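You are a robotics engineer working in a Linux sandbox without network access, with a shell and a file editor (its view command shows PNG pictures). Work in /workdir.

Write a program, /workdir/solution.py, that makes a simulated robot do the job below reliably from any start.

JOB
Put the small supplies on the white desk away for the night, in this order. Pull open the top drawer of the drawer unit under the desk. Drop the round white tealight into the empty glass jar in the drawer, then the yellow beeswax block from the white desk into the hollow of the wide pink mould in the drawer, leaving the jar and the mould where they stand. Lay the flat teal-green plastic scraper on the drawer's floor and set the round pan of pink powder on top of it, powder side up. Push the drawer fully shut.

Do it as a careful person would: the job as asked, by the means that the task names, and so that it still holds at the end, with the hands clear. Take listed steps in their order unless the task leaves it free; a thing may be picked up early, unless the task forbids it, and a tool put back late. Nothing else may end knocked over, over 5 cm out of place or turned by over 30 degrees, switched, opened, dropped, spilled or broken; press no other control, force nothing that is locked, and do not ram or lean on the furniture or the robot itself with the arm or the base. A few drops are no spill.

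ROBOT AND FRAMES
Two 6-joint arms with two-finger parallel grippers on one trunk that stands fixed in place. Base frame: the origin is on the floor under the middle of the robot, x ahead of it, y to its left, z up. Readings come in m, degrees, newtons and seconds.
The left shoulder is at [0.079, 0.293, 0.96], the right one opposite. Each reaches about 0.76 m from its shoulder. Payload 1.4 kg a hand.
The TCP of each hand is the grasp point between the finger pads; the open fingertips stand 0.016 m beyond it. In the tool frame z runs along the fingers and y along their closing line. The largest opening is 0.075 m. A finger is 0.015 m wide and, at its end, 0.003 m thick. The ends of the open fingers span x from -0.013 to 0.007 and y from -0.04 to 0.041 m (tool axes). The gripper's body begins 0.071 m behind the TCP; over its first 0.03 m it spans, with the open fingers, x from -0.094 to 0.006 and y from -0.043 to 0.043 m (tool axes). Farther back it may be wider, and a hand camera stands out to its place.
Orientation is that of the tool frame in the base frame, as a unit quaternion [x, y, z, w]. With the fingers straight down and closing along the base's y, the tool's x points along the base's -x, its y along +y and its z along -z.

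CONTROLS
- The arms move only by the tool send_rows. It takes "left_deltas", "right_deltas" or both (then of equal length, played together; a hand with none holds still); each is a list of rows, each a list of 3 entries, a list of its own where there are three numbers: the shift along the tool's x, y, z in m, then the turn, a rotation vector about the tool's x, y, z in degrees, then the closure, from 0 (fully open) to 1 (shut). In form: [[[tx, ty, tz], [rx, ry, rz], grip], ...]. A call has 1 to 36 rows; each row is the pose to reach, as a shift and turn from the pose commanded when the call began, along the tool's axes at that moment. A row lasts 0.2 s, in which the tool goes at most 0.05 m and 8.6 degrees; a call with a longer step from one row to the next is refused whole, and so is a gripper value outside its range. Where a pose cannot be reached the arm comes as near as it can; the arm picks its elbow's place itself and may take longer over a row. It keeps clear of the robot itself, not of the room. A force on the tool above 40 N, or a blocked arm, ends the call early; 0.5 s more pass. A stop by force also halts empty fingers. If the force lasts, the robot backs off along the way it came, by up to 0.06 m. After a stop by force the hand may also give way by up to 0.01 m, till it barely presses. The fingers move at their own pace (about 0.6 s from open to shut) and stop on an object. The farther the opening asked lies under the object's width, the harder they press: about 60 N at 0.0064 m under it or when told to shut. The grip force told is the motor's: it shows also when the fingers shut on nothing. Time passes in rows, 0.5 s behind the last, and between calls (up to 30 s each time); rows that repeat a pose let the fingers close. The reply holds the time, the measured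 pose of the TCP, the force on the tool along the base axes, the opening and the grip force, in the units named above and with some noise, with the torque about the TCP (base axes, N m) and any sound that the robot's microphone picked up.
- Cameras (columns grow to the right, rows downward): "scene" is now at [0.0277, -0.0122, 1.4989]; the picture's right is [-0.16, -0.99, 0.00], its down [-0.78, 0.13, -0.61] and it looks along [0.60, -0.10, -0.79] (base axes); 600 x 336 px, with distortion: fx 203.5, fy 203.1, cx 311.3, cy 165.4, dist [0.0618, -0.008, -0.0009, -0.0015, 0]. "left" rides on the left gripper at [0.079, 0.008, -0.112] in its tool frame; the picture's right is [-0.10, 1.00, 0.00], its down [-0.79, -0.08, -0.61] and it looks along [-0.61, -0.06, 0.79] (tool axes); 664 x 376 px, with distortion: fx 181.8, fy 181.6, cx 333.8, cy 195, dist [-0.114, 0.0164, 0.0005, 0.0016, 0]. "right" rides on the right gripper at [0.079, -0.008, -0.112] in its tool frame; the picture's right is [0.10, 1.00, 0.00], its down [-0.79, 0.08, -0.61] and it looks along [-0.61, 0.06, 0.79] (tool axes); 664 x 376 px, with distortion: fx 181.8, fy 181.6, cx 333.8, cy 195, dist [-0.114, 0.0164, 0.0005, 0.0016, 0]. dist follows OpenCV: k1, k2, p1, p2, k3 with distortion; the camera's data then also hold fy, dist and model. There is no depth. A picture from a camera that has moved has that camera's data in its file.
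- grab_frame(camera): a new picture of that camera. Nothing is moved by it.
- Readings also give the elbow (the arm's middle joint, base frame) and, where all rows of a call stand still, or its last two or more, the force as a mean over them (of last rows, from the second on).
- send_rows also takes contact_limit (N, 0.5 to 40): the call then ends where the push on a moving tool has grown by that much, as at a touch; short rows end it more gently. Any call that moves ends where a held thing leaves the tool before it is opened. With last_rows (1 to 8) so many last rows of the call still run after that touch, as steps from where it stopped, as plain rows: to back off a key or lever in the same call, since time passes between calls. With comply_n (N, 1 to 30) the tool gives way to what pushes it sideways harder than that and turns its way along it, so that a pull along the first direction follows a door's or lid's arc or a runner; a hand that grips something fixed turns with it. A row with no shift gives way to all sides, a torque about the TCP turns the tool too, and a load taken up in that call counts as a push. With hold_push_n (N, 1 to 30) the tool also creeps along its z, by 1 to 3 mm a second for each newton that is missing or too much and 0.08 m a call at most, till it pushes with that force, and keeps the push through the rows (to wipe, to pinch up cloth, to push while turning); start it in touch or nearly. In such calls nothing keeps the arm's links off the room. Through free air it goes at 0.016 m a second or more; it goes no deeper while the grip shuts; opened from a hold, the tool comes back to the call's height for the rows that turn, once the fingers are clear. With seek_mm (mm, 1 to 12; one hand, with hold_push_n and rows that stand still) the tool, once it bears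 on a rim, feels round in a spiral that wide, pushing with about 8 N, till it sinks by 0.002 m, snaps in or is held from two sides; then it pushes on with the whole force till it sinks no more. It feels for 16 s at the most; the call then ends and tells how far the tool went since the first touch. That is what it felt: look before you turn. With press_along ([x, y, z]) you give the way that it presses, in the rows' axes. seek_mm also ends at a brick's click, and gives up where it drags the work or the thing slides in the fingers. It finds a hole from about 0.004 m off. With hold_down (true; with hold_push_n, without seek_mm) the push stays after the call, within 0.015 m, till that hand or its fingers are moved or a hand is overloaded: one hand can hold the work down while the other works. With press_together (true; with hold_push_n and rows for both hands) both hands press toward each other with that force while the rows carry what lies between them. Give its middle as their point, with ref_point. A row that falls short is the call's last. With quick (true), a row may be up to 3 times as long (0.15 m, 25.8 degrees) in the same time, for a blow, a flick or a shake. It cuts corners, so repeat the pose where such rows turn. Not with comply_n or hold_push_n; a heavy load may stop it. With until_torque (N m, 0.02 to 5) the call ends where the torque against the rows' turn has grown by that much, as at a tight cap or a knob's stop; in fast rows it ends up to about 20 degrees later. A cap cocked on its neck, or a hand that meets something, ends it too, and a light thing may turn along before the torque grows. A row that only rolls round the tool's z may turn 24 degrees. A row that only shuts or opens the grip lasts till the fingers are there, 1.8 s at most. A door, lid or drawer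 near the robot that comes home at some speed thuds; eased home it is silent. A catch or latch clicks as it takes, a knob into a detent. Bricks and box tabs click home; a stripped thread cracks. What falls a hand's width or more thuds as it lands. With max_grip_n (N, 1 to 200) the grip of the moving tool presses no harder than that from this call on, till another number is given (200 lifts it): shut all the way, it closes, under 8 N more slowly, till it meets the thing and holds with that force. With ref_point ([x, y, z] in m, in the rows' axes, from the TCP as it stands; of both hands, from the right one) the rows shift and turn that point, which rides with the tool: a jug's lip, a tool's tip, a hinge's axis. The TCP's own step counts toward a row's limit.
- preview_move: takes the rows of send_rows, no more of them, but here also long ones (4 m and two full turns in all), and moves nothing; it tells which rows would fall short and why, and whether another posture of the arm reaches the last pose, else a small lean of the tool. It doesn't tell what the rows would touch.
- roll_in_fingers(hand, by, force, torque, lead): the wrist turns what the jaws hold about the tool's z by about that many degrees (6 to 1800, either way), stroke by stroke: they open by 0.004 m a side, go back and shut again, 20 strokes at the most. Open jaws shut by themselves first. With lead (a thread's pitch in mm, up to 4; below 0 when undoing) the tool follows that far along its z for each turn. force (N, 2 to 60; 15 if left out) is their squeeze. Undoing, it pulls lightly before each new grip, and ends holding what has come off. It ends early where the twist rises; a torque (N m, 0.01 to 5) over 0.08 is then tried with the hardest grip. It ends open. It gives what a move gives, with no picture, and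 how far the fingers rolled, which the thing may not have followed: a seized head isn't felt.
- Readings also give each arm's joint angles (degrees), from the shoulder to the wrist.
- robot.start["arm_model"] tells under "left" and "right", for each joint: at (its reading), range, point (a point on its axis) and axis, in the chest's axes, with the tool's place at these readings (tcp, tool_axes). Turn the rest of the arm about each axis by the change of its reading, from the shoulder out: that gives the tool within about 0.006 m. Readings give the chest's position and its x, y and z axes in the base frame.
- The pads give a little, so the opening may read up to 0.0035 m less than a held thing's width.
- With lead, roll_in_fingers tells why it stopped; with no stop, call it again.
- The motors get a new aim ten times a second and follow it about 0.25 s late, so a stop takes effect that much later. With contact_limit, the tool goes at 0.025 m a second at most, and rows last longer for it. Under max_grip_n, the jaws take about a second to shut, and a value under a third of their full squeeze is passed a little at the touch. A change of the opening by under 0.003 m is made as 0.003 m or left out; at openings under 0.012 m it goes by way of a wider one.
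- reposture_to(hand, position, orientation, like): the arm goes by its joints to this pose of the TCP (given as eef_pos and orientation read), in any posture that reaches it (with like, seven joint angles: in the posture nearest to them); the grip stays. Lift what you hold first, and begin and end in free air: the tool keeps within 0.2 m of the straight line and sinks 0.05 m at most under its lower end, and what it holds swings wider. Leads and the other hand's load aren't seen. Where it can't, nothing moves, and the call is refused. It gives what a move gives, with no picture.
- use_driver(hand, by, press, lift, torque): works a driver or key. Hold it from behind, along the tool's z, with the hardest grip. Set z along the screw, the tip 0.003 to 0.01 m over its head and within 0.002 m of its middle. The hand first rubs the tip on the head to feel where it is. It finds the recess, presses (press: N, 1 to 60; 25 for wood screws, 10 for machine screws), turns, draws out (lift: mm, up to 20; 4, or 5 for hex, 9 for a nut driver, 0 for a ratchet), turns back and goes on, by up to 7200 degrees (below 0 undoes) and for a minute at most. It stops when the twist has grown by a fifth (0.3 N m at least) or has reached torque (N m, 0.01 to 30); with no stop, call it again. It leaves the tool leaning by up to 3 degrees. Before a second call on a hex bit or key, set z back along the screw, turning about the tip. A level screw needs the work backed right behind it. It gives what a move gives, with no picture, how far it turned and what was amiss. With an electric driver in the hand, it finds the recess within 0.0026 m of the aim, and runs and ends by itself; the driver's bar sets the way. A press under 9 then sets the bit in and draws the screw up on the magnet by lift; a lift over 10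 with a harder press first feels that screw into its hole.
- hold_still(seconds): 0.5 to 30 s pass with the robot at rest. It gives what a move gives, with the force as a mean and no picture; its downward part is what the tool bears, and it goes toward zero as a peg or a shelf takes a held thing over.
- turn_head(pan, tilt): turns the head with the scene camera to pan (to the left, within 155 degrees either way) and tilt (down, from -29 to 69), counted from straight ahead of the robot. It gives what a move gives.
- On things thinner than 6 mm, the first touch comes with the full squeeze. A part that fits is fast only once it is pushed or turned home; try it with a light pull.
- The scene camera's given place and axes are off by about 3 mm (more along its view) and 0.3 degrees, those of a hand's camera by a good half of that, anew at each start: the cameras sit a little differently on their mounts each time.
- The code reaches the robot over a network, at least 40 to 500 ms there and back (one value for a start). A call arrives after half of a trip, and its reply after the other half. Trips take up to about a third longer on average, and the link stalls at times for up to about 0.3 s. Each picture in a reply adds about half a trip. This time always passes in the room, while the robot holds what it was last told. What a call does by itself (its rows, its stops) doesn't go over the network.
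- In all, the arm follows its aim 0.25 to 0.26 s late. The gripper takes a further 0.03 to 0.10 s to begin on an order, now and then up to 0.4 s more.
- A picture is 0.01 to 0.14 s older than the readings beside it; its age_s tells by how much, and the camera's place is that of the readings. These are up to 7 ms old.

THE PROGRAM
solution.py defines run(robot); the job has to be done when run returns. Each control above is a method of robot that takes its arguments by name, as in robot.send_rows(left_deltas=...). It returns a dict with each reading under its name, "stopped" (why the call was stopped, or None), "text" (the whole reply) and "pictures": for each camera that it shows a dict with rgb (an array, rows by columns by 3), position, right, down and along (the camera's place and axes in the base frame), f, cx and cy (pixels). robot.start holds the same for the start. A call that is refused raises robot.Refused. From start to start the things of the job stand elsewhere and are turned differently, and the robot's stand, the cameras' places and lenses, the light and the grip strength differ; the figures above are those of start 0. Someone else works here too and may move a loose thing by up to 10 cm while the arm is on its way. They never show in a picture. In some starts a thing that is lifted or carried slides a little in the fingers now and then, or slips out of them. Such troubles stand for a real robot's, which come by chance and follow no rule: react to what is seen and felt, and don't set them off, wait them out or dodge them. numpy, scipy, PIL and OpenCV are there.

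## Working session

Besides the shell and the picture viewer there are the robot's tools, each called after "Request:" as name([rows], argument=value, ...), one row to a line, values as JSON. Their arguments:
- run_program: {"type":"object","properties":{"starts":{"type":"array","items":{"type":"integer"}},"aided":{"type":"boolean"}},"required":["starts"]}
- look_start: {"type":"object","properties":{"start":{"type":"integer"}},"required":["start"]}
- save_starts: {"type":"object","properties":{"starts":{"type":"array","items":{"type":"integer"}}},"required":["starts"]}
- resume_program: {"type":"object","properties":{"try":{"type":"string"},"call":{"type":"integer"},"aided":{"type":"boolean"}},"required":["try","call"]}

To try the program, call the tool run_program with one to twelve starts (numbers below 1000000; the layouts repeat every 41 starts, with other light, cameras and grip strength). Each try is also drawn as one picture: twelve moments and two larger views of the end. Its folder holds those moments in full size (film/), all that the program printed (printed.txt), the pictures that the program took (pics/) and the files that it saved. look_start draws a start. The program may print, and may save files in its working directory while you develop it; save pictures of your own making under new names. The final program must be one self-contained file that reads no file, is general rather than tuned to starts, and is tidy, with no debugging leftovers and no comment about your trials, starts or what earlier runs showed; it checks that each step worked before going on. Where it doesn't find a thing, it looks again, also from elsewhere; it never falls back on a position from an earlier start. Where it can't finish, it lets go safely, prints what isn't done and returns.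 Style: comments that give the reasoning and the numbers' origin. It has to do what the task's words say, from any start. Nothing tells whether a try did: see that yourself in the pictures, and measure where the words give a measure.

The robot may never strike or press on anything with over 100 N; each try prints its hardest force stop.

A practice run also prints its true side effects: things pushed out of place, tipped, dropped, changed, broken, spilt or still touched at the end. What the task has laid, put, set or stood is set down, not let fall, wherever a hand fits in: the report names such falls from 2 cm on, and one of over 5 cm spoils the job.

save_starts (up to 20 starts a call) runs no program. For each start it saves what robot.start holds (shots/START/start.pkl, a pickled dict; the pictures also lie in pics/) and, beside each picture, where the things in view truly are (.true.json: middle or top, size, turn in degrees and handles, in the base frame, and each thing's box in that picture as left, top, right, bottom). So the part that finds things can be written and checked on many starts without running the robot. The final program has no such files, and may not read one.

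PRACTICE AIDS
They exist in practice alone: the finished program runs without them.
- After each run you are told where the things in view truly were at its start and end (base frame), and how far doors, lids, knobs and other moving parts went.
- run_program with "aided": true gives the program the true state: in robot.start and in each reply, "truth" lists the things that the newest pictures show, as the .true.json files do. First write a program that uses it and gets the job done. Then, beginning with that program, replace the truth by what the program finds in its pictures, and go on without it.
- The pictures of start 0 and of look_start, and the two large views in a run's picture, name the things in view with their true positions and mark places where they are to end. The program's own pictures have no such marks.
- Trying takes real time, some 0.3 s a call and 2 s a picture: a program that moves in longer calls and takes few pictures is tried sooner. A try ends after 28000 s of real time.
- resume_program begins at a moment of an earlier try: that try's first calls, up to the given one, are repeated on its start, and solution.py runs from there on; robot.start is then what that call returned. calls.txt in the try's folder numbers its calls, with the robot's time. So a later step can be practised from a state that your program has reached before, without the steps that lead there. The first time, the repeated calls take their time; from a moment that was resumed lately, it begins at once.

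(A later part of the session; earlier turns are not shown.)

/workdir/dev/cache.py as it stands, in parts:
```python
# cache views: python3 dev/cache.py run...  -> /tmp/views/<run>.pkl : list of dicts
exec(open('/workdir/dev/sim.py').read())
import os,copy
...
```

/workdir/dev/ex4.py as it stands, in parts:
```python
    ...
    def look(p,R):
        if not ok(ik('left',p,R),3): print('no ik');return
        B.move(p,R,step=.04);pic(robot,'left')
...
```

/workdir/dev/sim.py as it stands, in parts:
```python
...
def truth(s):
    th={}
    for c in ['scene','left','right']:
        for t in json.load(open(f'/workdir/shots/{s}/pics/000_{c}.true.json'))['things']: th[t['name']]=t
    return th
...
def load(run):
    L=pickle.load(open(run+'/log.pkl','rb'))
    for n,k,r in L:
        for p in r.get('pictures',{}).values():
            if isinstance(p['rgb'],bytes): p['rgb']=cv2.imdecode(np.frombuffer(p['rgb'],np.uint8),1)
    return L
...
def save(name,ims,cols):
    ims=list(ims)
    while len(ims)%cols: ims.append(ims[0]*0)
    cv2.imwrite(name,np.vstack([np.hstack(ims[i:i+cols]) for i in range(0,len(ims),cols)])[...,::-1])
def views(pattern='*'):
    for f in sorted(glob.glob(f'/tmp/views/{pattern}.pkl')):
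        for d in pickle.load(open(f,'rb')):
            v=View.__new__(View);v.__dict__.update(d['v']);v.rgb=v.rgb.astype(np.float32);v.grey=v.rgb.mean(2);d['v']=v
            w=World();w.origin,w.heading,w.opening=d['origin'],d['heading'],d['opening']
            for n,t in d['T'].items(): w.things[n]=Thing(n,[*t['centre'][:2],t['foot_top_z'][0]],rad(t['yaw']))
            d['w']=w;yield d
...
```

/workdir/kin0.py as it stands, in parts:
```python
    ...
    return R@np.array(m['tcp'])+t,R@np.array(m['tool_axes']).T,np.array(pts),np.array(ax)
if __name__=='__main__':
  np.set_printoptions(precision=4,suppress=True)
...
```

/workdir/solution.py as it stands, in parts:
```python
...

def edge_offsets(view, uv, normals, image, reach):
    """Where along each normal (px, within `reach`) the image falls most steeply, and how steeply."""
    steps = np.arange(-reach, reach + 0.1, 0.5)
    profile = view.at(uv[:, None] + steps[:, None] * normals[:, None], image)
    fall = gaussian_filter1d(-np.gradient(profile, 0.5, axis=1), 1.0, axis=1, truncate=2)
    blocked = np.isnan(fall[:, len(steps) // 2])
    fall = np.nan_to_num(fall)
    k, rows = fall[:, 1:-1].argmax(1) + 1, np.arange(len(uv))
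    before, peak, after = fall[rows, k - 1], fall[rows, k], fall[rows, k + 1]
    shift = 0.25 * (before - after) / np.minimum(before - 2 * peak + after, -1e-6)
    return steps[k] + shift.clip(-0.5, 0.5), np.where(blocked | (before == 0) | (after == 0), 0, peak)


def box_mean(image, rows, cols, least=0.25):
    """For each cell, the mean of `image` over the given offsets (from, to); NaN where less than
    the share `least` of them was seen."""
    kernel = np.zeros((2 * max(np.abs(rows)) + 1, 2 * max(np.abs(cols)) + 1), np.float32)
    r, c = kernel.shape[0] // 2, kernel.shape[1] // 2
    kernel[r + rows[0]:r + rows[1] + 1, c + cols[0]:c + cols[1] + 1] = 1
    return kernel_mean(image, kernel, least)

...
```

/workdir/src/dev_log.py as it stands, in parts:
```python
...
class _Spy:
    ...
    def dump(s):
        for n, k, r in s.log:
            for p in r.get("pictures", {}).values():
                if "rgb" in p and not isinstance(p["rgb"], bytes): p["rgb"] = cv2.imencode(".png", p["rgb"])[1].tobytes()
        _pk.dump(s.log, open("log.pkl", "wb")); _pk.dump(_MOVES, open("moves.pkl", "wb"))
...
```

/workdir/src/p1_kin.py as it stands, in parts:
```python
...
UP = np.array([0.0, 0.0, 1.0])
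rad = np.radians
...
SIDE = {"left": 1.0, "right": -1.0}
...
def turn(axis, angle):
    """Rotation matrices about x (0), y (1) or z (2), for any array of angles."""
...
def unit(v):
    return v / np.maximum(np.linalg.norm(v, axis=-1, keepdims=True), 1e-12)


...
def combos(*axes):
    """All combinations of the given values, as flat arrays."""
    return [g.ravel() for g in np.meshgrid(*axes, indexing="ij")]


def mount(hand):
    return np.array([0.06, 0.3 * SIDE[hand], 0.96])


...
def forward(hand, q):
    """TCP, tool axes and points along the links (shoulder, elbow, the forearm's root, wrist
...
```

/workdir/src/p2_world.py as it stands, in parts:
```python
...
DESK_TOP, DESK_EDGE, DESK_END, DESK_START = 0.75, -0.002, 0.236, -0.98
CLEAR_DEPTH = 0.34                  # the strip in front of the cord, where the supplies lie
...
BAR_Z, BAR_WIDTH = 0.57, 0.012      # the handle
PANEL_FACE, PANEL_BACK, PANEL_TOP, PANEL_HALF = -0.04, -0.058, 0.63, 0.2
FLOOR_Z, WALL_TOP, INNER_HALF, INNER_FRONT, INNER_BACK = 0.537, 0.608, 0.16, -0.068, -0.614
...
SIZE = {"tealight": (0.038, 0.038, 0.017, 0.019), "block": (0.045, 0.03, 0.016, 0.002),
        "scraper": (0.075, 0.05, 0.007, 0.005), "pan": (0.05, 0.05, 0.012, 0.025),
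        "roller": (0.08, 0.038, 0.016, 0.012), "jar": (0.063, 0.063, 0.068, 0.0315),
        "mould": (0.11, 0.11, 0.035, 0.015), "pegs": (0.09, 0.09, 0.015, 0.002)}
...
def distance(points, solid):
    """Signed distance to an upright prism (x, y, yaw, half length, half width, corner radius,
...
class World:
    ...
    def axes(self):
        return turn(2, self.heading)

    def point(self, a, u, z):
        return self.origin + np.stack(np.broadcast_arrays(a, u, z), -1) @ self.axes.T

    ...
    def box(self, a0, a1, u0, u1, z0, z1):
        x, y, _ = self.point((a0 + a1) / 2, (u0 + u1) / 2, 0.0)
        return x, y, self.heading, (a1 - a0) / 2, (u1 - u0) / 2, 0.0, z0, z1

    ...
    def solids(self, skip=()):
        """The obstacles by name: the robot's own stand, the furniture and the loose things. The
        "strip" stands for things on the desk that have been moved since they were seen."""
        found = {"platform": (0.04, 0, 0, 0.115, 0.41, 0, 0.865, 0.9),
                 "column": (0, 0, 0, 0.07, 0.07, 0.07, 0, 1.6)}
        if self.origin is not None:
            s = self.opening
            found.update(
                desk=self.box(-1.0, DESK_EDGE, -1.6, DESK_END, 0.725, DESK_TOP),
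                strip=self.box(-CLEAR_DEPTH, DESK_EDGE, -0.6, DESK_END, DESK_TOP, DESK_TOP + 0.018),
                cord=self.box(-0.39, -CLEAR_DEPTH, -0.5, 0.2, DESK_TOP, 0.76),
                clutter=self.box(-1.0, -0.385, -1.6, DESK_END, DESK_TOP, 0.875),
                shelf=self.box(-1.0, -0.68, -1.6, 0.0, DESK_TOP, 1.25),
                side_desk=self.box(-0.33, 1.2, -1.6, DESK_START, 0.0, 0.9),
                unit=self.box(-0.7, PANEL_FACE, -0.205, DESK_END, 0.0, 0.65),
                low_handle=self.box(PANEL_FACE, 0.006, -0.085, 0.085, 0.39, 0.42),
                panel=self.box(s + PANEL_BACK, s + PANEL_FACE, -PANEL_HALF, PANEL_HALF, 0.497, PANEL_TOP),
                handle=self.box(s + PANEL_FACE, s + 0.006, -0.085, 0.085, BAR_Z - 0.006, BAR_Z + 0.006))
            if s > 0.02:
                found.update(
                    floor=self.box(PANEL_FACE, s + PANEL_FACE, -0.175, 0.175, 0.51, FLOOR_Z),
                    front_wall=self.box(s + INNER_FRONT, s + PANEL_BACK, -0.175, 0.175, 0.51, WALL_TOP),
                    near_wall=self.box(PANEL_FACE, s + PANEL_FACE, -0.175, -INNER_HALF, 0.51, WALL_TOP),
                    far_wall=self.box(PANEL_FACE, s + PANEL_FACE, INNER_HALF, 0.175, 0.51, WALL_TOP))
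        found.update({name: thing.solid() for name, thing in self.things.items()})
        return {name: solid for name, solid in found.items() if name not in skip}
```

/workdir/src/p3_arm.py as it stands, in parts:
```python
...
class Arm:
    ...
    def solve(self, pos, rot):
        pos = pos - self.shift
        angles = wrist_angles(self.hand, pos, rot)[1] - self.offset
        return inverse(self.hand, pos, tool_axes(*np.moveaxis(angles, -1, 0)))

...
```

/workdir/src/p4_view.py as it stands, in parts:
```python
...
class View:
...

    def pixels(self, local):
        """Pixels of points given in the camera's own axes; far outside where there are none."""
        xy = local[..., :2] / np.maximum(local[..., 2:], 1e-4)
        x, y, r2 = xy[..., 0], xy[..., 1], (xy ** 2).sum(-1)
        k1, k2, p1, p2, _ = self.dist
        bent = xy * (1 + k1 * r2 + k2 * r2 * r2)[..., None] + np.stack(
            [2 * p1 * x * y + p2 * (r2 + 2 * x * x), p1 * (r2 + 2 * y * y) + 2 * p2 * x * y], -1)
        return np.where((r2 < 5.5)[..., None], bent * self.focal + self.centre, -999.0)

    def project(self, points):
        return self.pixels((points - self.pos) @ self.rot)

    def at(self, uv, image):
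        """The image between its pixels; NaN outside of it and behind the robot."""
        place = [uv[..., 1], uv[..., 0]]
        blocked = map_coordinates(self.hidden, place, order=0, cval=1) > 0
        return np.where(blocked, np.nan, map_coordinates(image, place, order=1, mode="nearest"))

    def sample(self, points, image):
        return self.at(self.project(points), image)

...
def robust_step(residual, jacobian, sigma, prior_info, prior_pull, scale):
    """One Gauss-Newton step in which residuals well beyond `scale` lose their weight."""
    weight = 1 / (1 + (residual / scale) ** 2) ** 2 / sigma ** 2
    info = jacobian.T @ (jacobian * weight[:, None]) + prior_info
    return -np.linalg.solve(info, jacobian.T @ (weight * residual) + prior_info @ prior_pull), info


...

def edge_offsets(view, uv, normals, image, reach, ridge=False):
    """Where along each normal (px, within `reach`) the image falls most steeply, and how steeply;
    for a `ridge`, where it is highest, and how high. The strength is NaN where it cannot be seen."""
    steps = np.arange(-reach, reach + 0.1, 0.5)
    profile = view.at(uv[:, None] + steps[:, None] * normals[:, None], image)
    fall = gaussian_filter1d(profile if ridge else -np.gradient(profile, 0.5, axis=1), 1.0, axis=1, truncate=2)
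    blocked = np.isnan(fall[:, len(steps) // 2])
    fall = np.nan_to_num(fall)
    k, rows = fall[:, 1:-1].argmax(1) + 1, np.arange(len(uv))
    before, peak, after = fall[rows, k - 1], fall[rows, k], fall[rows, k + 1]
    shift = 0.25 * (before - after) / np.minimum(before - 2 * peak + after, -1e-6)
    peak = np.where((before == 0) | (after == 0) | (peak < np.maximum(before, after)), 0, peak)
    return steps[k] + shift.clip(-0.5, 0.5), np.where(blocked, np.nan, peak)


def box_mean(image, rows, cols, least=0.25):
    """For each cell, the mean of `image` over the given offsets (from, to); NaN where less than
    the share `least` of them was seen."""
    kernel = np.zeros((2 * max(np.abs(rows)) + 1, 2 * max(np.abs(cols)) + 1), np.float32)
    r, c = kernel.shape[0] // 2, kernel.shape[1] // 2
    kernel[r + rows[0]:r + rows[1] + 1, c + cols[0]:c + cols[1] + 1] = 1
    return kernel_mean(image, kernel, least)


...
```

View /tmp/a.png

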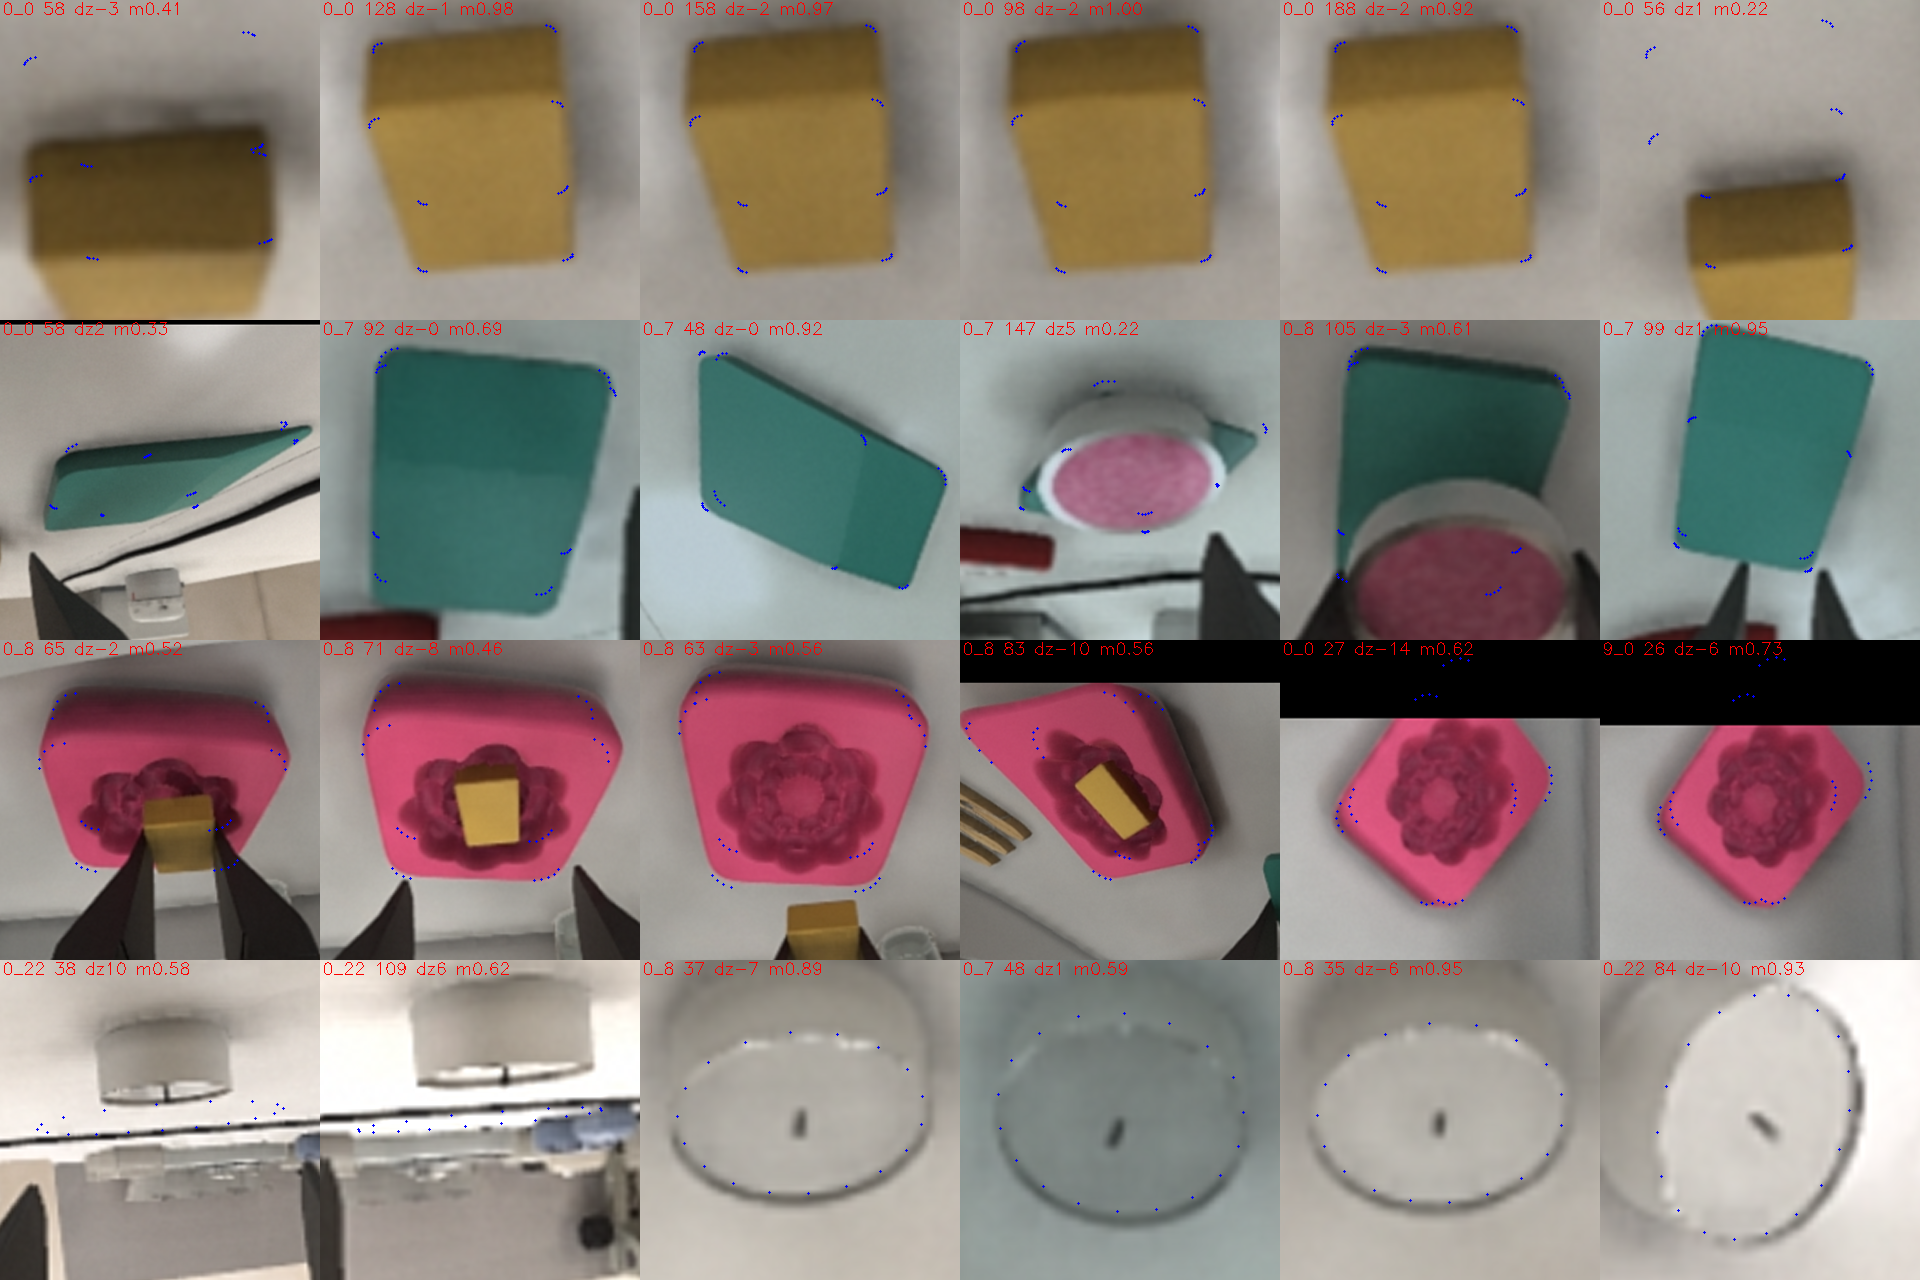

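```bash
cd /workdir; python3 - <<'E'
s=open('src/p4_view.py').read()
old=s[s.index('def edge_offsets'):s.index('def box_mean')]
new='''def edge_offsets(view, uv, normals, image, reach):
    """Where along each normal (px, within `reach`) the image falls most steeply, and how steeply
    (NaN where that cannot be seen)."""
    steps = np.arange(-reach, reach + 0.1, 0.5)
    profile = view.at(uv[:, None] + steps[:, None] * normals[:, None], image)
    fall = gaussian_filter1d(-np.gradient(profile, 0.5, axis=1), 1.0, axis=1, truncate=2)
    blocked = np.isnan(fall[:, len(steps) // 2])
    fall = np.nan_to_num(fall)
    k, rows = fall[:, 1:-1].argmax(1) + 1, np.arange(len(uv))
    before, peak, after = fall[rows, k - 1], fall[rows, k], fall[rows, k + 1]
    strength = np.where((before == 0) | (after == 0) | (peak < np.maximum(before, after)), 0, peak)
    return steps[k] + 0.5 * summit(before, peak, after), np.where(blocked, np.nan, strength)


def summit(before, peak, after):
    """Where the parabola through three evenly spaced values is highest, in steps from the middle one."""
    return np.clip(0.5 * (before - after) / np.minimum(before - 2 * peak + after, -1e-9), -1, 1)


'''
s=s.replace(old,new)
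open('src/p4_view.py','w').write(s)
E
cat > src/p5_find.py <<'E'
# -------------------------------------------------------------- finding things
def rounded(length, width, corner, z, shift=0.0):
    """Points round a level rectangle with round corners; a circle if they are as large as can be."""
    angles = rad(np.arange(0, 360, 10) + 5)
    c, s = np.cos(angles), np.sin(angles)
    return np.stack([shift + np.sign(c) * (length / 2 - corner) + corner * c,
                     np.sign(s) * (width / 2 - corner) + corner * s, np.full(len(c), z)], 1)


def circle(radius, z):
    return rounded(2 * radius, 2 * radius, radius, z)


# The coloured part of each thing, from the middle of its foot, as measured in close pictures. Of the
# pan it is the powder. The scraper is ground to an edge at one end, and the mould tapers to its foot.
SHAPE = {"pan": circle(0.022, 0.012),
         "block": np.vstack([rounded(0.045, 0.03, 0.002, 0), rounded(0.045, 0.03, 0.002, 0.016)]),
         "scraper": np.vstack([rounded(0.075, 0.05, 0.004, 0), rounded(0.05, 0.05, 0.002, 0.007, -0.0125)]),
         "mould": np.vstack([rounded(0.1, 0.1, 0.012, 0), rounded(0.11, 0.11, 0.012, 0.033)])}
# Colours in the plane of log(R/G) and log(B/G): the hue's range in degrees and the least saturation.
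COLOUR = {"block": (-95, -52, 0.3), "scraper": (155, 215, 0.17), "pan": (11, 50, 0.22),
          "mould": (9, 45, 0.4), "roller": (-15, 10, 0.4), "pegs": (-80, -40, 0.17)}
# The colourless things are drawn, each as convex patches painted one over the other, with the log of
# their brightness against the surroundings. The tealight: its cup's wall, the cup's inside, the wax
# and the wick. The jar: the bright rim of its glass.
DRAWING = {"tealight": [(np.vstack([circle(0.019, 0), circle(0.019, 0.017)]), -0.14),
                        (circle(0.019, 0.017), -0.3), (circle(0.0182, 0.016), 0.05),
                        (np.vstack([circle(0.0007, 0.016), circle(0.0007, 0.021)]), -0.6)],
           "jar": [(circle(0.0315, 0.068), 0.25), (circle(0.0287, 0.068), 0.0)]}


def regions(world):
    """Where loose things can lie: the level of the desk and of the drawer's floor, each with its
    bounds (a from, a to, u from, u to)."""
    found = {DESK_TOP: (-CLEAR_DEPTH, DESK_EDGE, -0.62, DESK_END)}
    if world.opening > 0.3:
        found[FLOOR_Z] = (PANEL_FACE, world.opening + INNER_FRONT, -INNER_HALF, INNER_HALF)
    return found


def within(world, points, bounds, margin=0.0):
    a, u, _ = np.moveaxis(world.local(points), -1, 0)
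    return (a > bounds[0] + margin) & (a < bounds[1] - margin) & (u > bounds[2] + margin) & (u < bounds[3] - margin)


def cuts(eye, points, solid):
    """Whether the straight line from `eye` to each point passes through a box."""
    x, y, yaw, half_l, half_w, _, low, high = solid
    middle, half = np.array([x, y, (low + high) / 2]), np.array([half_l, half_w, (high - low) / 2])
    begin, run = (eye - middle) @ turn(2, yaw), (points - eye) @ turn(2, yaw) + 1e-9
    one, two = (-half - begin) / run, (half - begin) / run
    return np.maximum(np.minimum(one, two).max(-1), 0) < np.minimum(np.maximum(one, two).min(-1), 1)


def detail(image):
    """Fine detail alone, without the grain and without soft shadows and gleams."""
    return cv2.GaussianBlur(image, (0, 0), 0.7) - cv2.GaussianBlur(image, (0, 0), 2.5)


class Sight:
    """What one view shows of the loose things."""

    def __init__(self, view, world):
        self.view, self.world = view, world
        # The desk and the drawer are white, so their middle colour is the camera's cast.
        white = np.vstack([world.point(*combos(np.linspace(a0, a1, 24)[1:-1], np.linspace(u0, u1, 30)[1:-1]), level)
                           for level, (a0, a1, u0, u1) in regions(world).items()])
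        white = white[self.in_sight(white + 0.003 * UP)]
        tint = np.stack([view.sample(white, view.rgb[..., k]) for k in range(3)], 1)
        tint = np.median(tint / tint.mean(1, keepdims=True), axis=0) if len(white) > 10 else np.ones(3)
        self.rgb = view.rgb / np.float32(tint)
        light = np.log(self.rgb + 10)
        self.chroma = light[..., [0, 2]] - light[..., 1:2]
        smooth = cv2.GaussianBlur(self.chroma, (0, 0), 0.7)
        self.hue = np.degrees(np.arctan2(smooth[..., 1], smooth[..., 0]))
        self.saturation = np.hypot(smooth[..., 0], smooth[..., 1])
        # Hard edges and glints are held down, or they would drown the faint ones that are sought.
        self.fine = 0.07 * np.tanh(detail(light.mean(2)) / 0.07) * (view.hidden == 0)

    def in_sight(self, points):
        """Which points are in the picture, with neither the robot nor the furniture before them."""
        seen = np.isfinite(self.view.sample(points, self.view.grey))
        solids = self.world.solids()
        for name in ("desk", "unit", "panel", "near_wall", "far_wall", "front_wall"):
            if name in solids:
                seen &= ~cuts(self.view.pos, points, solids[name])
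        return seen

    # ---- coloured things
    def coloured(self, name):
        low, high, least = COLOUR[name]
        return ((self.hue - low) % 360 < high - low) & (self.saturation > least) & (self.view.hidden == 0)

    def cover(self, points):
        """The pixels in sight within the outline of some points."""
        mask, uv = np.zeros_like(self.view.hidden), self.view.project(points)
        uv = uv[uv[:, 0] > -999]
        if len(uv) > 2:
            cv2.fillConvexPoly(mask, cv2.convexHull(np.int32(np.round(8 * uv))), 1, shift=3)
        return (mask > 0) & (self.view.hidden == 0)

    def fit(self, name, start, spread, reaches=(10, 7, 4, 3, 2, 2)):
        """Fit a thing's outline to the edges of its colour. `start` is x, y, z and heading, and
        `spread` how well each is known. Gives the fit and the shares of the outline that are in
        sight and that match."""
        view, hue = self.view, rad(np.mean(COLOUR[name][:2]))
        start, info = np.array(start, float), np.diag(1 / np.square(spread))
        fit, axis = start.copy(), np.float32([np.cos(hue), np.sin(hue)])
        # Ratios of colours take no notice of shading, but only differences put a blurred edge where it is.
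        coarse, exact = self.chroma @ axis, (self.rgb[..., [0, 2]] - self.rgb[..., 1:2]) @ axis / 60

        def body(x):
            return SHAPE[name] @ turn(2, x[3]).T + x[:3]

        for reach in reaches:
            local = (body(fit) - view.pos) @ view.rot
            if local[:, 2].min() < 0.02:
                return fit, 0.0, 0.0
            flat = local[:, :2] / local[:, 2:]
            first = cv2.convexHull(np.float32(flat), returnPoints=False)[:, 0]
            second = np.roll(first, -1)
            along = np.r_[0, np.cumsum(np.linalg.norm(flat[second] - flat[first], axis=1) + 1e-9)]
            marks = np.interp((np.arange(64) + 0.5) / 64 * along[-1], along, np.arange(len(along)))
            first, second, share = first[marks.astype(int)], second[marks.astype(int)], marks[:, None] % 1

            def outline(x, on=0.0):
                return body(x)[first] * (1 - share - on) + body(x)[second] * (share + on)

            uv = view.project(outline(fit))
            run = unit(view.project(outline(fit, 0.01)) - uv)
            normals = np.stack([run[:, 1], -run[:, 0]], 1)
            offset, strength = edge_offsets(view, uv, normals, coarse if reach > 3 else exact, reach)
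            seen = np.isfinite(strength) & self.in_sight(outline(fit) + 0.012 * UP)
            good = seen & (strength > 0.03)
            jacobian = np.stack([((view.project(outline(fit + 1e-5 * e)) - uv) * normals).sum(1) / 1e-5
                                 for e in np.eye(4)], 1)[good]
            step = np.zeros(4)
            for scale in (2 * reach, reach, reach / 2):
                step += robust_step(jacobian @ step - offset[good], jacobian, 0.8, info, fit + step - start, scale)[0]
            fit += step
        self.resid = jacobian @ step - offset[good]
        close = np.abs(jacobian @ step - offset[good]) < 0.9
        return fit, seen.mean(), close.sum() / max(seen.sum(), 1)

    # ---- colourless things
    def match(self, name, pos, reach):
        """Slide the drawing of a thing at `pos` over the picture, by up to `reach` px. Gives how well
        it matches at best (a correlation) and the place there, at the same distance."""
        view = self.view
        patches = [view.project(pos + points) for points, _ in DRAWING[name]]
        corner, end = np.floor(patches[0].min(0)).astype(int) - 4, np.ceil(patches[0].max(0)).astype(int) + 5
        if corner.min() < -900 or (end - corner).max() > 200:
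            return 0.0, pos
        canvas = np.zeros(4 * (end - corner)[::-1], np.float32)
        for uv, (_, shade) in zip(patches, DRAWING[name]):
            cv2.fillConvexPoly(canvas, cv2.convexHull(np.int32(np.round(32 * (uv - corner) + 12))), shade, shift=3)
        drawing = detail(cv2.resize(canvas, tuple(end - corner), interpolation=cv2.INTER_AREA))
        shift = np.float32([[1, 0, reach - corner[0]], [0, 1, reach - corner[1]]])
        window = cv2.warpAffine(self.fine, shift, tuple(end - corner + 2 * reach))
        weight = np.float32(cv2.dilate(np.abs(drawing), np.ones((3, 3))) > 0.004)
        power = cv2.matchTemplate(window ** 2 + 0.004 ** 2, weight, cv2.TM_CCORR)
        score = cv2.matchTemplate(window, drawing, cv2.TM_CCORR) / np.sqrt(power * (drawing ** 2).sum() + 1e-12)
        row, col = np.add(np.unravel_index(score[1:-1, 1:-1].argmax(), (2 * reach - 1,) * 2), 1)
        across, down = score[row, col - 1:col + 2], score[row - 1:row + 2, col]
        part = np.array([summit(*across), summit(*down)])
        best = score[row, col] + 0.25 * part @ [across[2] - across[0], down[2] - down[0]]
        top = pos + SIZE[name][2] * UP
        ray = view.ray(view.project(top) + [col, row] + part - reach)
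        return best, pos + view.pos + ray * np.linalg.norm(top - view.pos) - top

    def match_freely(self, name, pos, reach):
        """The same, with the distance found from the thing's size."""
        pos = self.match(name, pos, reach)[1]
        sight = pos + SIZE[name][2] * UP - self.view.pos
        tries = [self.match(name, pos + scale * sight, 3) for scale in np.arange(-0.12, 0.121, 0.02)]
        scores = np.array([score for score, _ in tries])
        k = scores[1:-1].argmax() + 1
        return scores[k], tries[k][1] + 0.02 * summit(*gaussian_filter1d(scores, 0.7)[k - 1:k + 2]) * sight


E
python3 - <<'E'
s=open('/workdir/src/p4_view.py').read()
s=s.replace('''    def at(self, uv, image):''','''    def ray(self, uv):
        """The directions in which pixels look."""
        xy = (uv - self.centre) / self.focal
        for _ in range(12):
            local = np.concatenate([xy, np.ones_like(xy[..., :1])], -1)
            xy = np.clip(xy + (uv - self.pixels(local, np.inf)) / self.focal, -2.5, 2.5)
        return unit(local) @ self.rot.T

    def meet(self, uv, z):
        """Where the pixels' rays meet a level."""
        ray = self.ray(uv)
        return self.pos + ray * (z - self.pos[2]) / np.minimum(ray[..., 2:], -1e-3)

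    def at(self, uv, image):''')
s=s.replace('def pixels(self, local):','def pixels(self, local, limit=5.5):').replace('(r2 < 5.5)','(r2 < limit)')
open('/workdir/src/p4_view.py','w').write(s)
E
cat > /tmp/t9.py <<'E'
exec(open('/workdir/dev/sim.py').read())
def fits():
  R=[]
  for d,S in DS:
    v,w=d['v'],d['w'];row={}
    for n,t in w.things.items():
        if n not in SHAPE and n not in DRAWING: continue
        if not (abs(t.pos[2]-.75)<.002 or (w.opening>.5 and abs(t.pos[2]-FLOOR_Z)<.002)): continue
        r=np.linalg.norm(t.pos-v.pos)
        if r>.42 or not S.in_sight(t.pos[None]+[0,0,t.height])[0]: continue
        if n in DRAWING:
            sc,p=S.match_freely(n,t.pos,22);f=(np.r_[p,t.yaw],S.in_sight(p+DRAWING[n][0][0]+.002*UP).mean(),sc)
        else:
            f=max([S.fit(n,[*(t.pos+dz*UP),t.yaw+k],[.02,.02,.015,.2]) for dz in (-.01,0,.01) for k in ([0,np.pi] if n=='scraper' else [0])],key=lambda f:f[2])
            f=S.fit(n,f[0],[.05,.05,.05,.2],(3,2,2))
        row[n]=(f,t.pos,t.yaw,r)
    R.append((d['run'],d['i'],v.pos,row))
  return R
def report(R,verbose=False):
  out={}
  for run,i,c,row in R:
    ok={n:x for n,x in row.items() if x[0][1]>.85 and x[0][2]>(.6 if n in SHAPE else .4)}
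    for n,x in row.items():
        if x[0][1]>.85: out.setdefault(n,{}).setdefault('match',[]).append(x[0][2]);out[n].setdefault('dz',[]).append(1000*(x[0][0][2]-x[1][2]))
    if verbose and i and any(x[3]<.26 for x in ok.values()): print(run,i,*[f"{n[:3]} r{x[3]:.2f} m{x[0][2]:.2f} {np.round(1000*(x[0][0][:3]-x[1])).astype(int)}" for n,x in ok.items() if x[3]<.33])
    if len(ok)<2: continue
    A=np.eye(3)/.01**2;b=np.zeros(3)
    for n,x in ok.items():
        h=SIZE[n][2]*.7*UP;u=unit(x[0][0][:3]+h-c);P=(np.eye(3)-np.outer(u,u))/(.003*x[3]+.0003)**2;A+=P;b+=P@(x[1]+h-c)
    s=np.linalg.solve(A,b);C=np.linalg.inv(A)
    for n,x in ok.items():
        h=SIZE[n][2]*.7*UP;u=unit(x[0][0][:3]+h-c)
        if np.sqrt(u@C@u)/x[3]<.015: out[n].setdefault('scale',[]).append(100*(np.linalg.norm(x[1]+h-c-s)/np.linalg.norm(x[0][0][:3]+h-c)-1))
  for n,o in out.items(): print(n,*[f"{k}[{len(a)}] {np.percentile(a,[10,50,90]).round(2)}" for k,a in o.items()])
DS=[(d,Sight(d['v'],d['w'])) for d in views() if d['cam']!='scene' and d['v'].pos[2]>.62]
if __name__=='__main__':
    R=fits();pickle.dump(R,open('/tmp/fits.pkl','wb'));report(R,len(sys.argv)>1)
E
time python3 /tmp/t9.py v
```

```text
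008_start5 41 tea r0.26 m0.78 [-1  1  0] blo r0.26 m0.94 [  4  -4 -11] pan r0.26 m1.00 [-3  3 -1]
010_start0 32 blo r0.24 m0.98 [16  1  1] scr r0.25 m0.98 [17  6  2] pan r0.21 m1.00 [8 1 8]
010_start0 56 blo r0.17 m0.91 [16 -7 10] scr r0.14 m0.95 [11 -1 14]
010_start0 58 blo r0.16 m0.94 [12 -7  9] scr r0.12 m0.79 [10  0 10]
010_start0 73 blo r0.18 m0.97 [ 4 -2  5] pan r0.30 m1.00 [-1 -5  8]
010_start0 76 blo r0.19 m1.00 [5 1 2] pan r0.29 m1.00 [2 2 4]
010_start0 96 blo r0.19 m1.00 [ 5  4 -1]
010_start0 98 blo r0.17 m1.00 [5 3 0]
010_start0 113 blo r0.19 m1.00 [ 6 -1  2]
010_start0 128 blo r0.17 m1.00 [5 0 0] pan r0.26 m1.00 [ 4 -2  2]
010_start0 143 blo r0.19 m0.98 [ 5 -2  2] pan r0.31 m1.00 [ 2 -1  6]
010_start0 156 blo r0.19 m1.00 [4 0 0] pan r0.28 m1.00 [ 4 -1  3]
010_start0 158 blo r0.17 m0.94 [4 0 0] pan r0.27 m1.00 [ 4 -1  2]
010_start0 176 blo r0.21 m0.97 [ 3  2 -3]
010_start0 186 blo r0.19 m1.00 [4 0 0] pan r0.28 m1.00 [5 0 2]
010_start0 188 blo r0.17 m0.98 [5 0 0] pan r0.27 m1.00 [ 4 -1  3]
010_start0 203 blo r0.19 m1.00 [5 0 2] pan r0.30 m1.00 [2 0 6]
010_start0 206 blo r0.20 m0.77 [ 2 -9  0]
010_start0 213 blo r0.21 m0.83 [  1 -10  -4] pan r0.20 m1.00 [ 2 -6  2]
010_start22 38 scr r0.27 m0.88 [ 13 -21  -7] pan r0.17 m0.98 [ 0 -1 -5]
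010_start22 73 pan r0.17 m1.00 [ 2 -3 -3]
010_start22 109 scr r0.24 m0.89 [ 30 -14  -6] pan r0.14 m0.97 [-1  1 -4]
010_start7 41 tea r0.25 m0.76 [ -8 -15   9]
010_start7 46 tea r0.20 m0.69 [ -2 -13   6] scr r0.19 m0.86 [  2 -15   0]
010_start7 48 tea r0.18 m0.56 [ -5 -11   9] scr r0.17 m0.89 [  2 -11   1]
010_start7 53 scr r0.19 m0.83 [  3 -14   1]
010_start7 90 scr r0.19 m0.97 [ -5 -18   3]
010_start7 92 scr r0.17 m0.91 [ -5 -18   2]
010_start7 99 scr r0.18 m0.95 [ -5 -18   3]
010_start7 120 pan r0.18 m1.00 [  4 -12  13]
010_start8 35 tea r0.19 m0.66 [-3  1  1]
010_start8 37 tea r0.17 m0.59 [-3  1  0]
010_start8 54 blo r0.18 m1.00 [ 7 -3 -6]
010_start8 56 blo r0.17 m0.98 [ 7 -3 -6]
010_start8 63 mou r0.21 m0.73 [ 1 -1 -1]
010_start8 71 mou r0.20 m0.71 [3 0 0]
010_start8 74 scr r0.19 m1.00 [ 2 -3 -5]
010_start8 83 mou r0.23 m0.79 [ 2 -1 -1]
010_start8 94 pan r0.19 m1.00 [ 2  2 -5]
010_start8 96 pan r0.17 m1.00 [ 1  1 -5]
010_start8 103 scr r0.21 m0.97 [ 3  0 -3]
tealight match[13] [0.6  0.72 0.76] dz[13] [-0.13  2.29 13.12] scale[7] [0.05 2.76 5.76]
pan match[38] [1. 1. 1.] dz[38] [-8.48 -1.38  7.37] scale[14] [-2.2  -1.44 -0.45]
block match[22] [0.88 0.98 1.  ] dz[22] [-6.24  0.06  4.79] scale[9] [-6.17 -4.69 -3.66]
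scraper match[23] [0.69 0.91 0.98] dz[23] [-10.1   -3.09   8.87] scale[11] [-12.56  -5.19  -1.3 ]
jar match[3] [0.33 0.66 0.7 ] dz[3] [-2.35 -0.65  5.67]
mould match[7] [0.72 0.83 0.9 ] dz[7] [-8.31 -3.85 -0.66] scale[2] [-0.82 -0.74 -0.66]
real	0m23.520s
user	0m19.379s
sys	0m3.976s
```

```bash
cd /workdir; cat src/dev_b.py
python3 - <<'E'
exec(open('/workdir/dev/sim.py').read())
E=[]
for run in ['010_start0','010_start7','010_start8','010_start22']:
    for m in pickle.load(open(f'runs/{run}/moves.pkl','rb')):
        if m['free'] and m['ok']:
            e=forward(m['hand'],m['q'])[0]-forward(m['hand'],m['path'][-1])[0];L=np.linalg.norm(forward(m['hand'],m['q0'])[0]-forward(m['hand'],m['path'][-1])[0])
            E.append([L,np.hypot(*e[:2])*1000,e[2]*1000])
E=np.array(E)
for lo,hi in((0,.02),(.02,.04),(.04,.07),(.07,2)):
    k=(E[:,0]>=lo)&(E[:,0]<hi)
    if k.any(): print(lo,k.sum(),np.percentile(E[k,1],[50,90,100]),np.percentile(E[k,2],[0,10,50,90,100]))
E
```

```text
def run(robot):
    robot=_Spy(robot)
    try:
        j=Job(robot);w=j.world;a=j.arms[1];rng=np.random.default_rng(0)
        for b in j.arms: b.follow(np.linspace(b.q,parked(b.hand),20)[1:],0.2)
        for P,tilt in (([0.42,-0.3,0.8],10),([0.62,-0.25,0.68],45),([0.72,-0.3,0.8],50)):
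            rot=pointing(0.3,rad(tilt));P=np.array(P)
            a.follow(np.linspace(a.q,a.solve(P+0.05*UP,rot),20)[1:],0.2)
            a.move(P,rot)
            for t in range(4):
                T=P+(rng.normal(size=3)*0.003 if t else 0);goal=a.solve(T,rot);o=[]
                for it in range(7):
                    e=goal-a.q;o.append(np.round((a.pose()[0]-T)*1000,1))
                    robot.say('   e',np.degrees(e).round(2),'lead',np.degrees(a.command-a.q).round(2),o[-1])
                    if np.linalg.norm(o[-1])<1: break
                    lead=a.command-a.q
                    big=np.abs(e*LEVER)>0.0005
                    lead=np.where(big&(lead*np.sign(e)<0.4*DEAD_BAND),np.sign(e)*0.4*DEAD_BAND,lead)
                    a.send(np.tile(goal+lead,(2,1)),[0,0])
                robot.say(tilt,t,[round(float(np.linalg.norm(x)),1) for x in o])
    except Exception: print(_tb.format_exc()[-500:])
    robot.dump()
0 18 [ 1.93   8.544 11.367] [-14.035  -8.346   0.153   4.451   9.071]
0.02 43 [ 1.637  4.926 13.004] [-10.21   -5.278  -0.822   5.248  13.894]
0.04 60 [ 2.155  7.113 31.578] [-22.51   -6.822  -0.95    4.964  16.775]
0.07 73 [ 2.319  6.101 33.414] [-32.62   -5.533  -0.486   4.44   26.315]
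```

```bash
cd /workdir; python3 - <<'E'
exec(open('/workdir/dev/sim.py').read())
for run in ['010_start0','010_start7','010_start8','010_start22']:
  M=pickle.load(open(f'runs/{run}/moves.pkl','rb'))
  for hand in SIDE:
    X=[]
    for m in M:
        if m['free'] and m['ok'] and m['hand']==hand:
            p=np.vstack([m['q0'],m['path']]) if len(m['path'])<12 else m['path'];d=p[-1]-p[max(-4,-len(p))]
            mv=(np.abs(d)>rad(.3))&(np.abs(m['q']-m['q0'])>rad(1.0))&(np.sign(d)==np.sign(m['q']-m['q0']))
            pos=forward(hand,m['q'])[0];r=np.hypot(*(pos-mount(hand))[:2])
            X.append((np.where(mv,np.sign(d),0),np.degrees(m['c']-m['q']),r))
    if len(X)<15: continue
    S=np.array([x[0] for x in X]);L=np.array([x[1] for x in X]);R=np.array([x[2] for x in X]);o=[]
    for j in range(6):
        k=S[:,j]!=0;A=np.c_[S[k,j],np.ones(k.sum()),R[k]-.45,S[k,j]*(R[k]-.45)];c=np.linalg.lstsq(A,L[k,j],rcond=None)[0];o.append(f"{c.round(2)} sd{np.std(L[k,j]-A@c):.2f}")
    print(run,hand,len(X));print('   '+'\n   '.join(o))
E
```

```text
010_start0 left 51
   [ 0.18 -0.05  0.38  0.84] sd0.11
   [ 0.64  0.13  0.52 -1.07] sd0.48
   [ 0.39 -0.39 -2.12  1.43] sd0.68
   [0.37 0.18 1.79 0.34] sd0.43
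   [0.42 0.07 0.78 0.39] sd0.08
   [ 0.21 -0.02  0.11  1.19] sd0.16
010_start0 right 16
   [ 0.19  0.15 -0.53 -0.78] sd0.09
   [ 0.63 -0.1   0.41  2.15] sd0.17
   [ 0.25 -0.21 -0.31 -0.31] sd0.35
   [0.26 0.02 0.02 0.07] sd0.28
   [-0.2  -0.46  3.28  2.59] sd0.02
   [0.3  0.09 0.31 0.55] sd0.09
010_start7 right 42
   [-0.05  0.16 -0.91  3.  ] sd0.89
   [ 0.88 -0.5   2.17 -2.12] sd1.26
   [ 0.7   0.19 -4.92  4.8 ] sd1.44
   [ 0.95  0.57  7.12 -1.78] sd2.27
   [ 0.4  -1.41 -4.07  3.62] sd1.72
   [-0.09 -0.94 -8.63  0.07] sd1.88
010_start8 left 30
   [ 0.27 -0.04 -3.26  3.24] sd0.06
   [ 0.69 -0.04  0.14  0.95] sd0.18
   [ 0.33 -0.13  0.6  -1.09] sd0.49
   [ 0.42  0.02 -0.38  0.61] sd0.46
   [0.33 0.14 0.54 0.16] sd0.15
   [ 0.27 -0.18 -0.42 -0.93] sd0.09
010_start22 left 33
   [ 0.21  0.11 -0.53 -0.09] sd0.14
   [ 0.6  -0.03 -0.49  1.01] sd0.29
   [0.17 0.27 0.83 0.  ] sd0.63
   [ 0.33 -0.35 -1.25 -0.35] sd0.46
   [ 0.43 -0.11  0.54 -0.05] sd0.05
   [ 0.35  0.03 -0.17 -0.12] sd0.15
```

```bash
cd /workdir; cat >> src/p4_view.py <<'E'
def find_front(view, world):
    """How far the drawer's front is from where it was expected, as a hand's camera sees it from
    close by: the shift that best lays the panel's upper and lower edge and the shiny bar on the picture."""
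    light, along = gaussian_filter(np.log(view.grey + 8), 0.6), world.axes[:, 1]
    a, z = combos(*[np.arange(-0.033, 0.0331, 0.0015)] * 2)

    def edge(line_a, line_z, half, aside=0.0):
        points = world.point(world.opening + line_a + a[:, None], np.linspace(-half, half, 24), line_z + z[:, None])
        sight = points - view.pos
        across = unit(np.cross(along, sight))
        step = across * 0.004 * np.linalg.norm(sight, axis=-1, keepdims=True)       # about 0.7 px
        points = points + aside * across
        return np.nan_to_num(np.tanh((view.sample(points + step, light) - view.sample(points - step, light)) / 0.08))

    score = sum(np.abs(edge(PANEL_FACE, level, PANEL_HALF - 0.02).mean(1)) for level in (PANEL_TOP, PANEL_FOOT))
    for aside, weight in ((0.0, 0.2), (0.003, 0.3), (0.006, 0.6), (0.0105, -0.5), (0.014, -0.3)):
        score += weight * sum(np.abs(edge(0.0, BAR_Z, 0.06, side * aside)).mean(1) for side in (1, -1))
    k = (score - 0.08 * (a ** 2 + z ** 2) / 0.015 ** 2).argmax()
    return np.array([a[k], 0, z[k]]) @ world.axes.T, score[k]


E
sed -i 's/^PANEL_FACE, PANEL_BACK, PANEL_TOP, PANEL_HALF = -0.04, -0.058, 0.63, 0.2/PANEL_FACE, PANEL_BACK, PANEL_FOOT, PANEL_TOP, PANEL_HALF = -0.04, -0.058, 0.497, 0.63, 0.2/; s/PANEL_HALF, 0.497, PANEL_TOP)/PANEL_HALF, PANEL_FOOT, PANEL_TOP)/' src/p2_world.py
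cat > /tmp/t11.py <<'E'
exec(open('/workdir/dev/sim.py').read())
L=[]
for d in views(sys.argv[1] if len(sys.argv)>1 else '*'):
    if d['run'][:3]=='000' or d['cam']=='scene': continue
    v,w=d['v'],d['w'];P=w.point(w.opening,0,BAR_Z)
    if np.linalg.norm(d['pose'][0]-P)>.19 or abs(d['width']-.042)>.003: continue
    sh,sc=find_front(v,w);l=sh@w.axes*1000
    im=v.rgb.astype(np.uint8).copy();s=w.opening
    for p in v.project(sh+np.vstack([w.point(s,np.linspace(-.085,.085,5),BAR_Z),w.point(s-.04,np.linspace(-.2,.2,15),.63),w.point(s-.04,np.linspace(-.2,.2,15),.497)])): cv2.circle(im,tuple(np.round(p).astype(int).tolist()),1,(255,0,0),-1)
    im=im[:250,200:470].copy();cv2.putText(im,f"{d['run'][1:3]}_{d['run'][9:]} {d['i']} a{l[0]:.0f} z{l[2]:.0f} s{sc:.2f}",(3,245),0,.55,(255,255,0),1);L.append(im)
print(len(L));save('/tmp/a.png',L[:28],7)
E
time python3 /tmp/t11.py
```

```text
24
real	0m8.116s
user	0m7.162s
sys	0m1.103s
```

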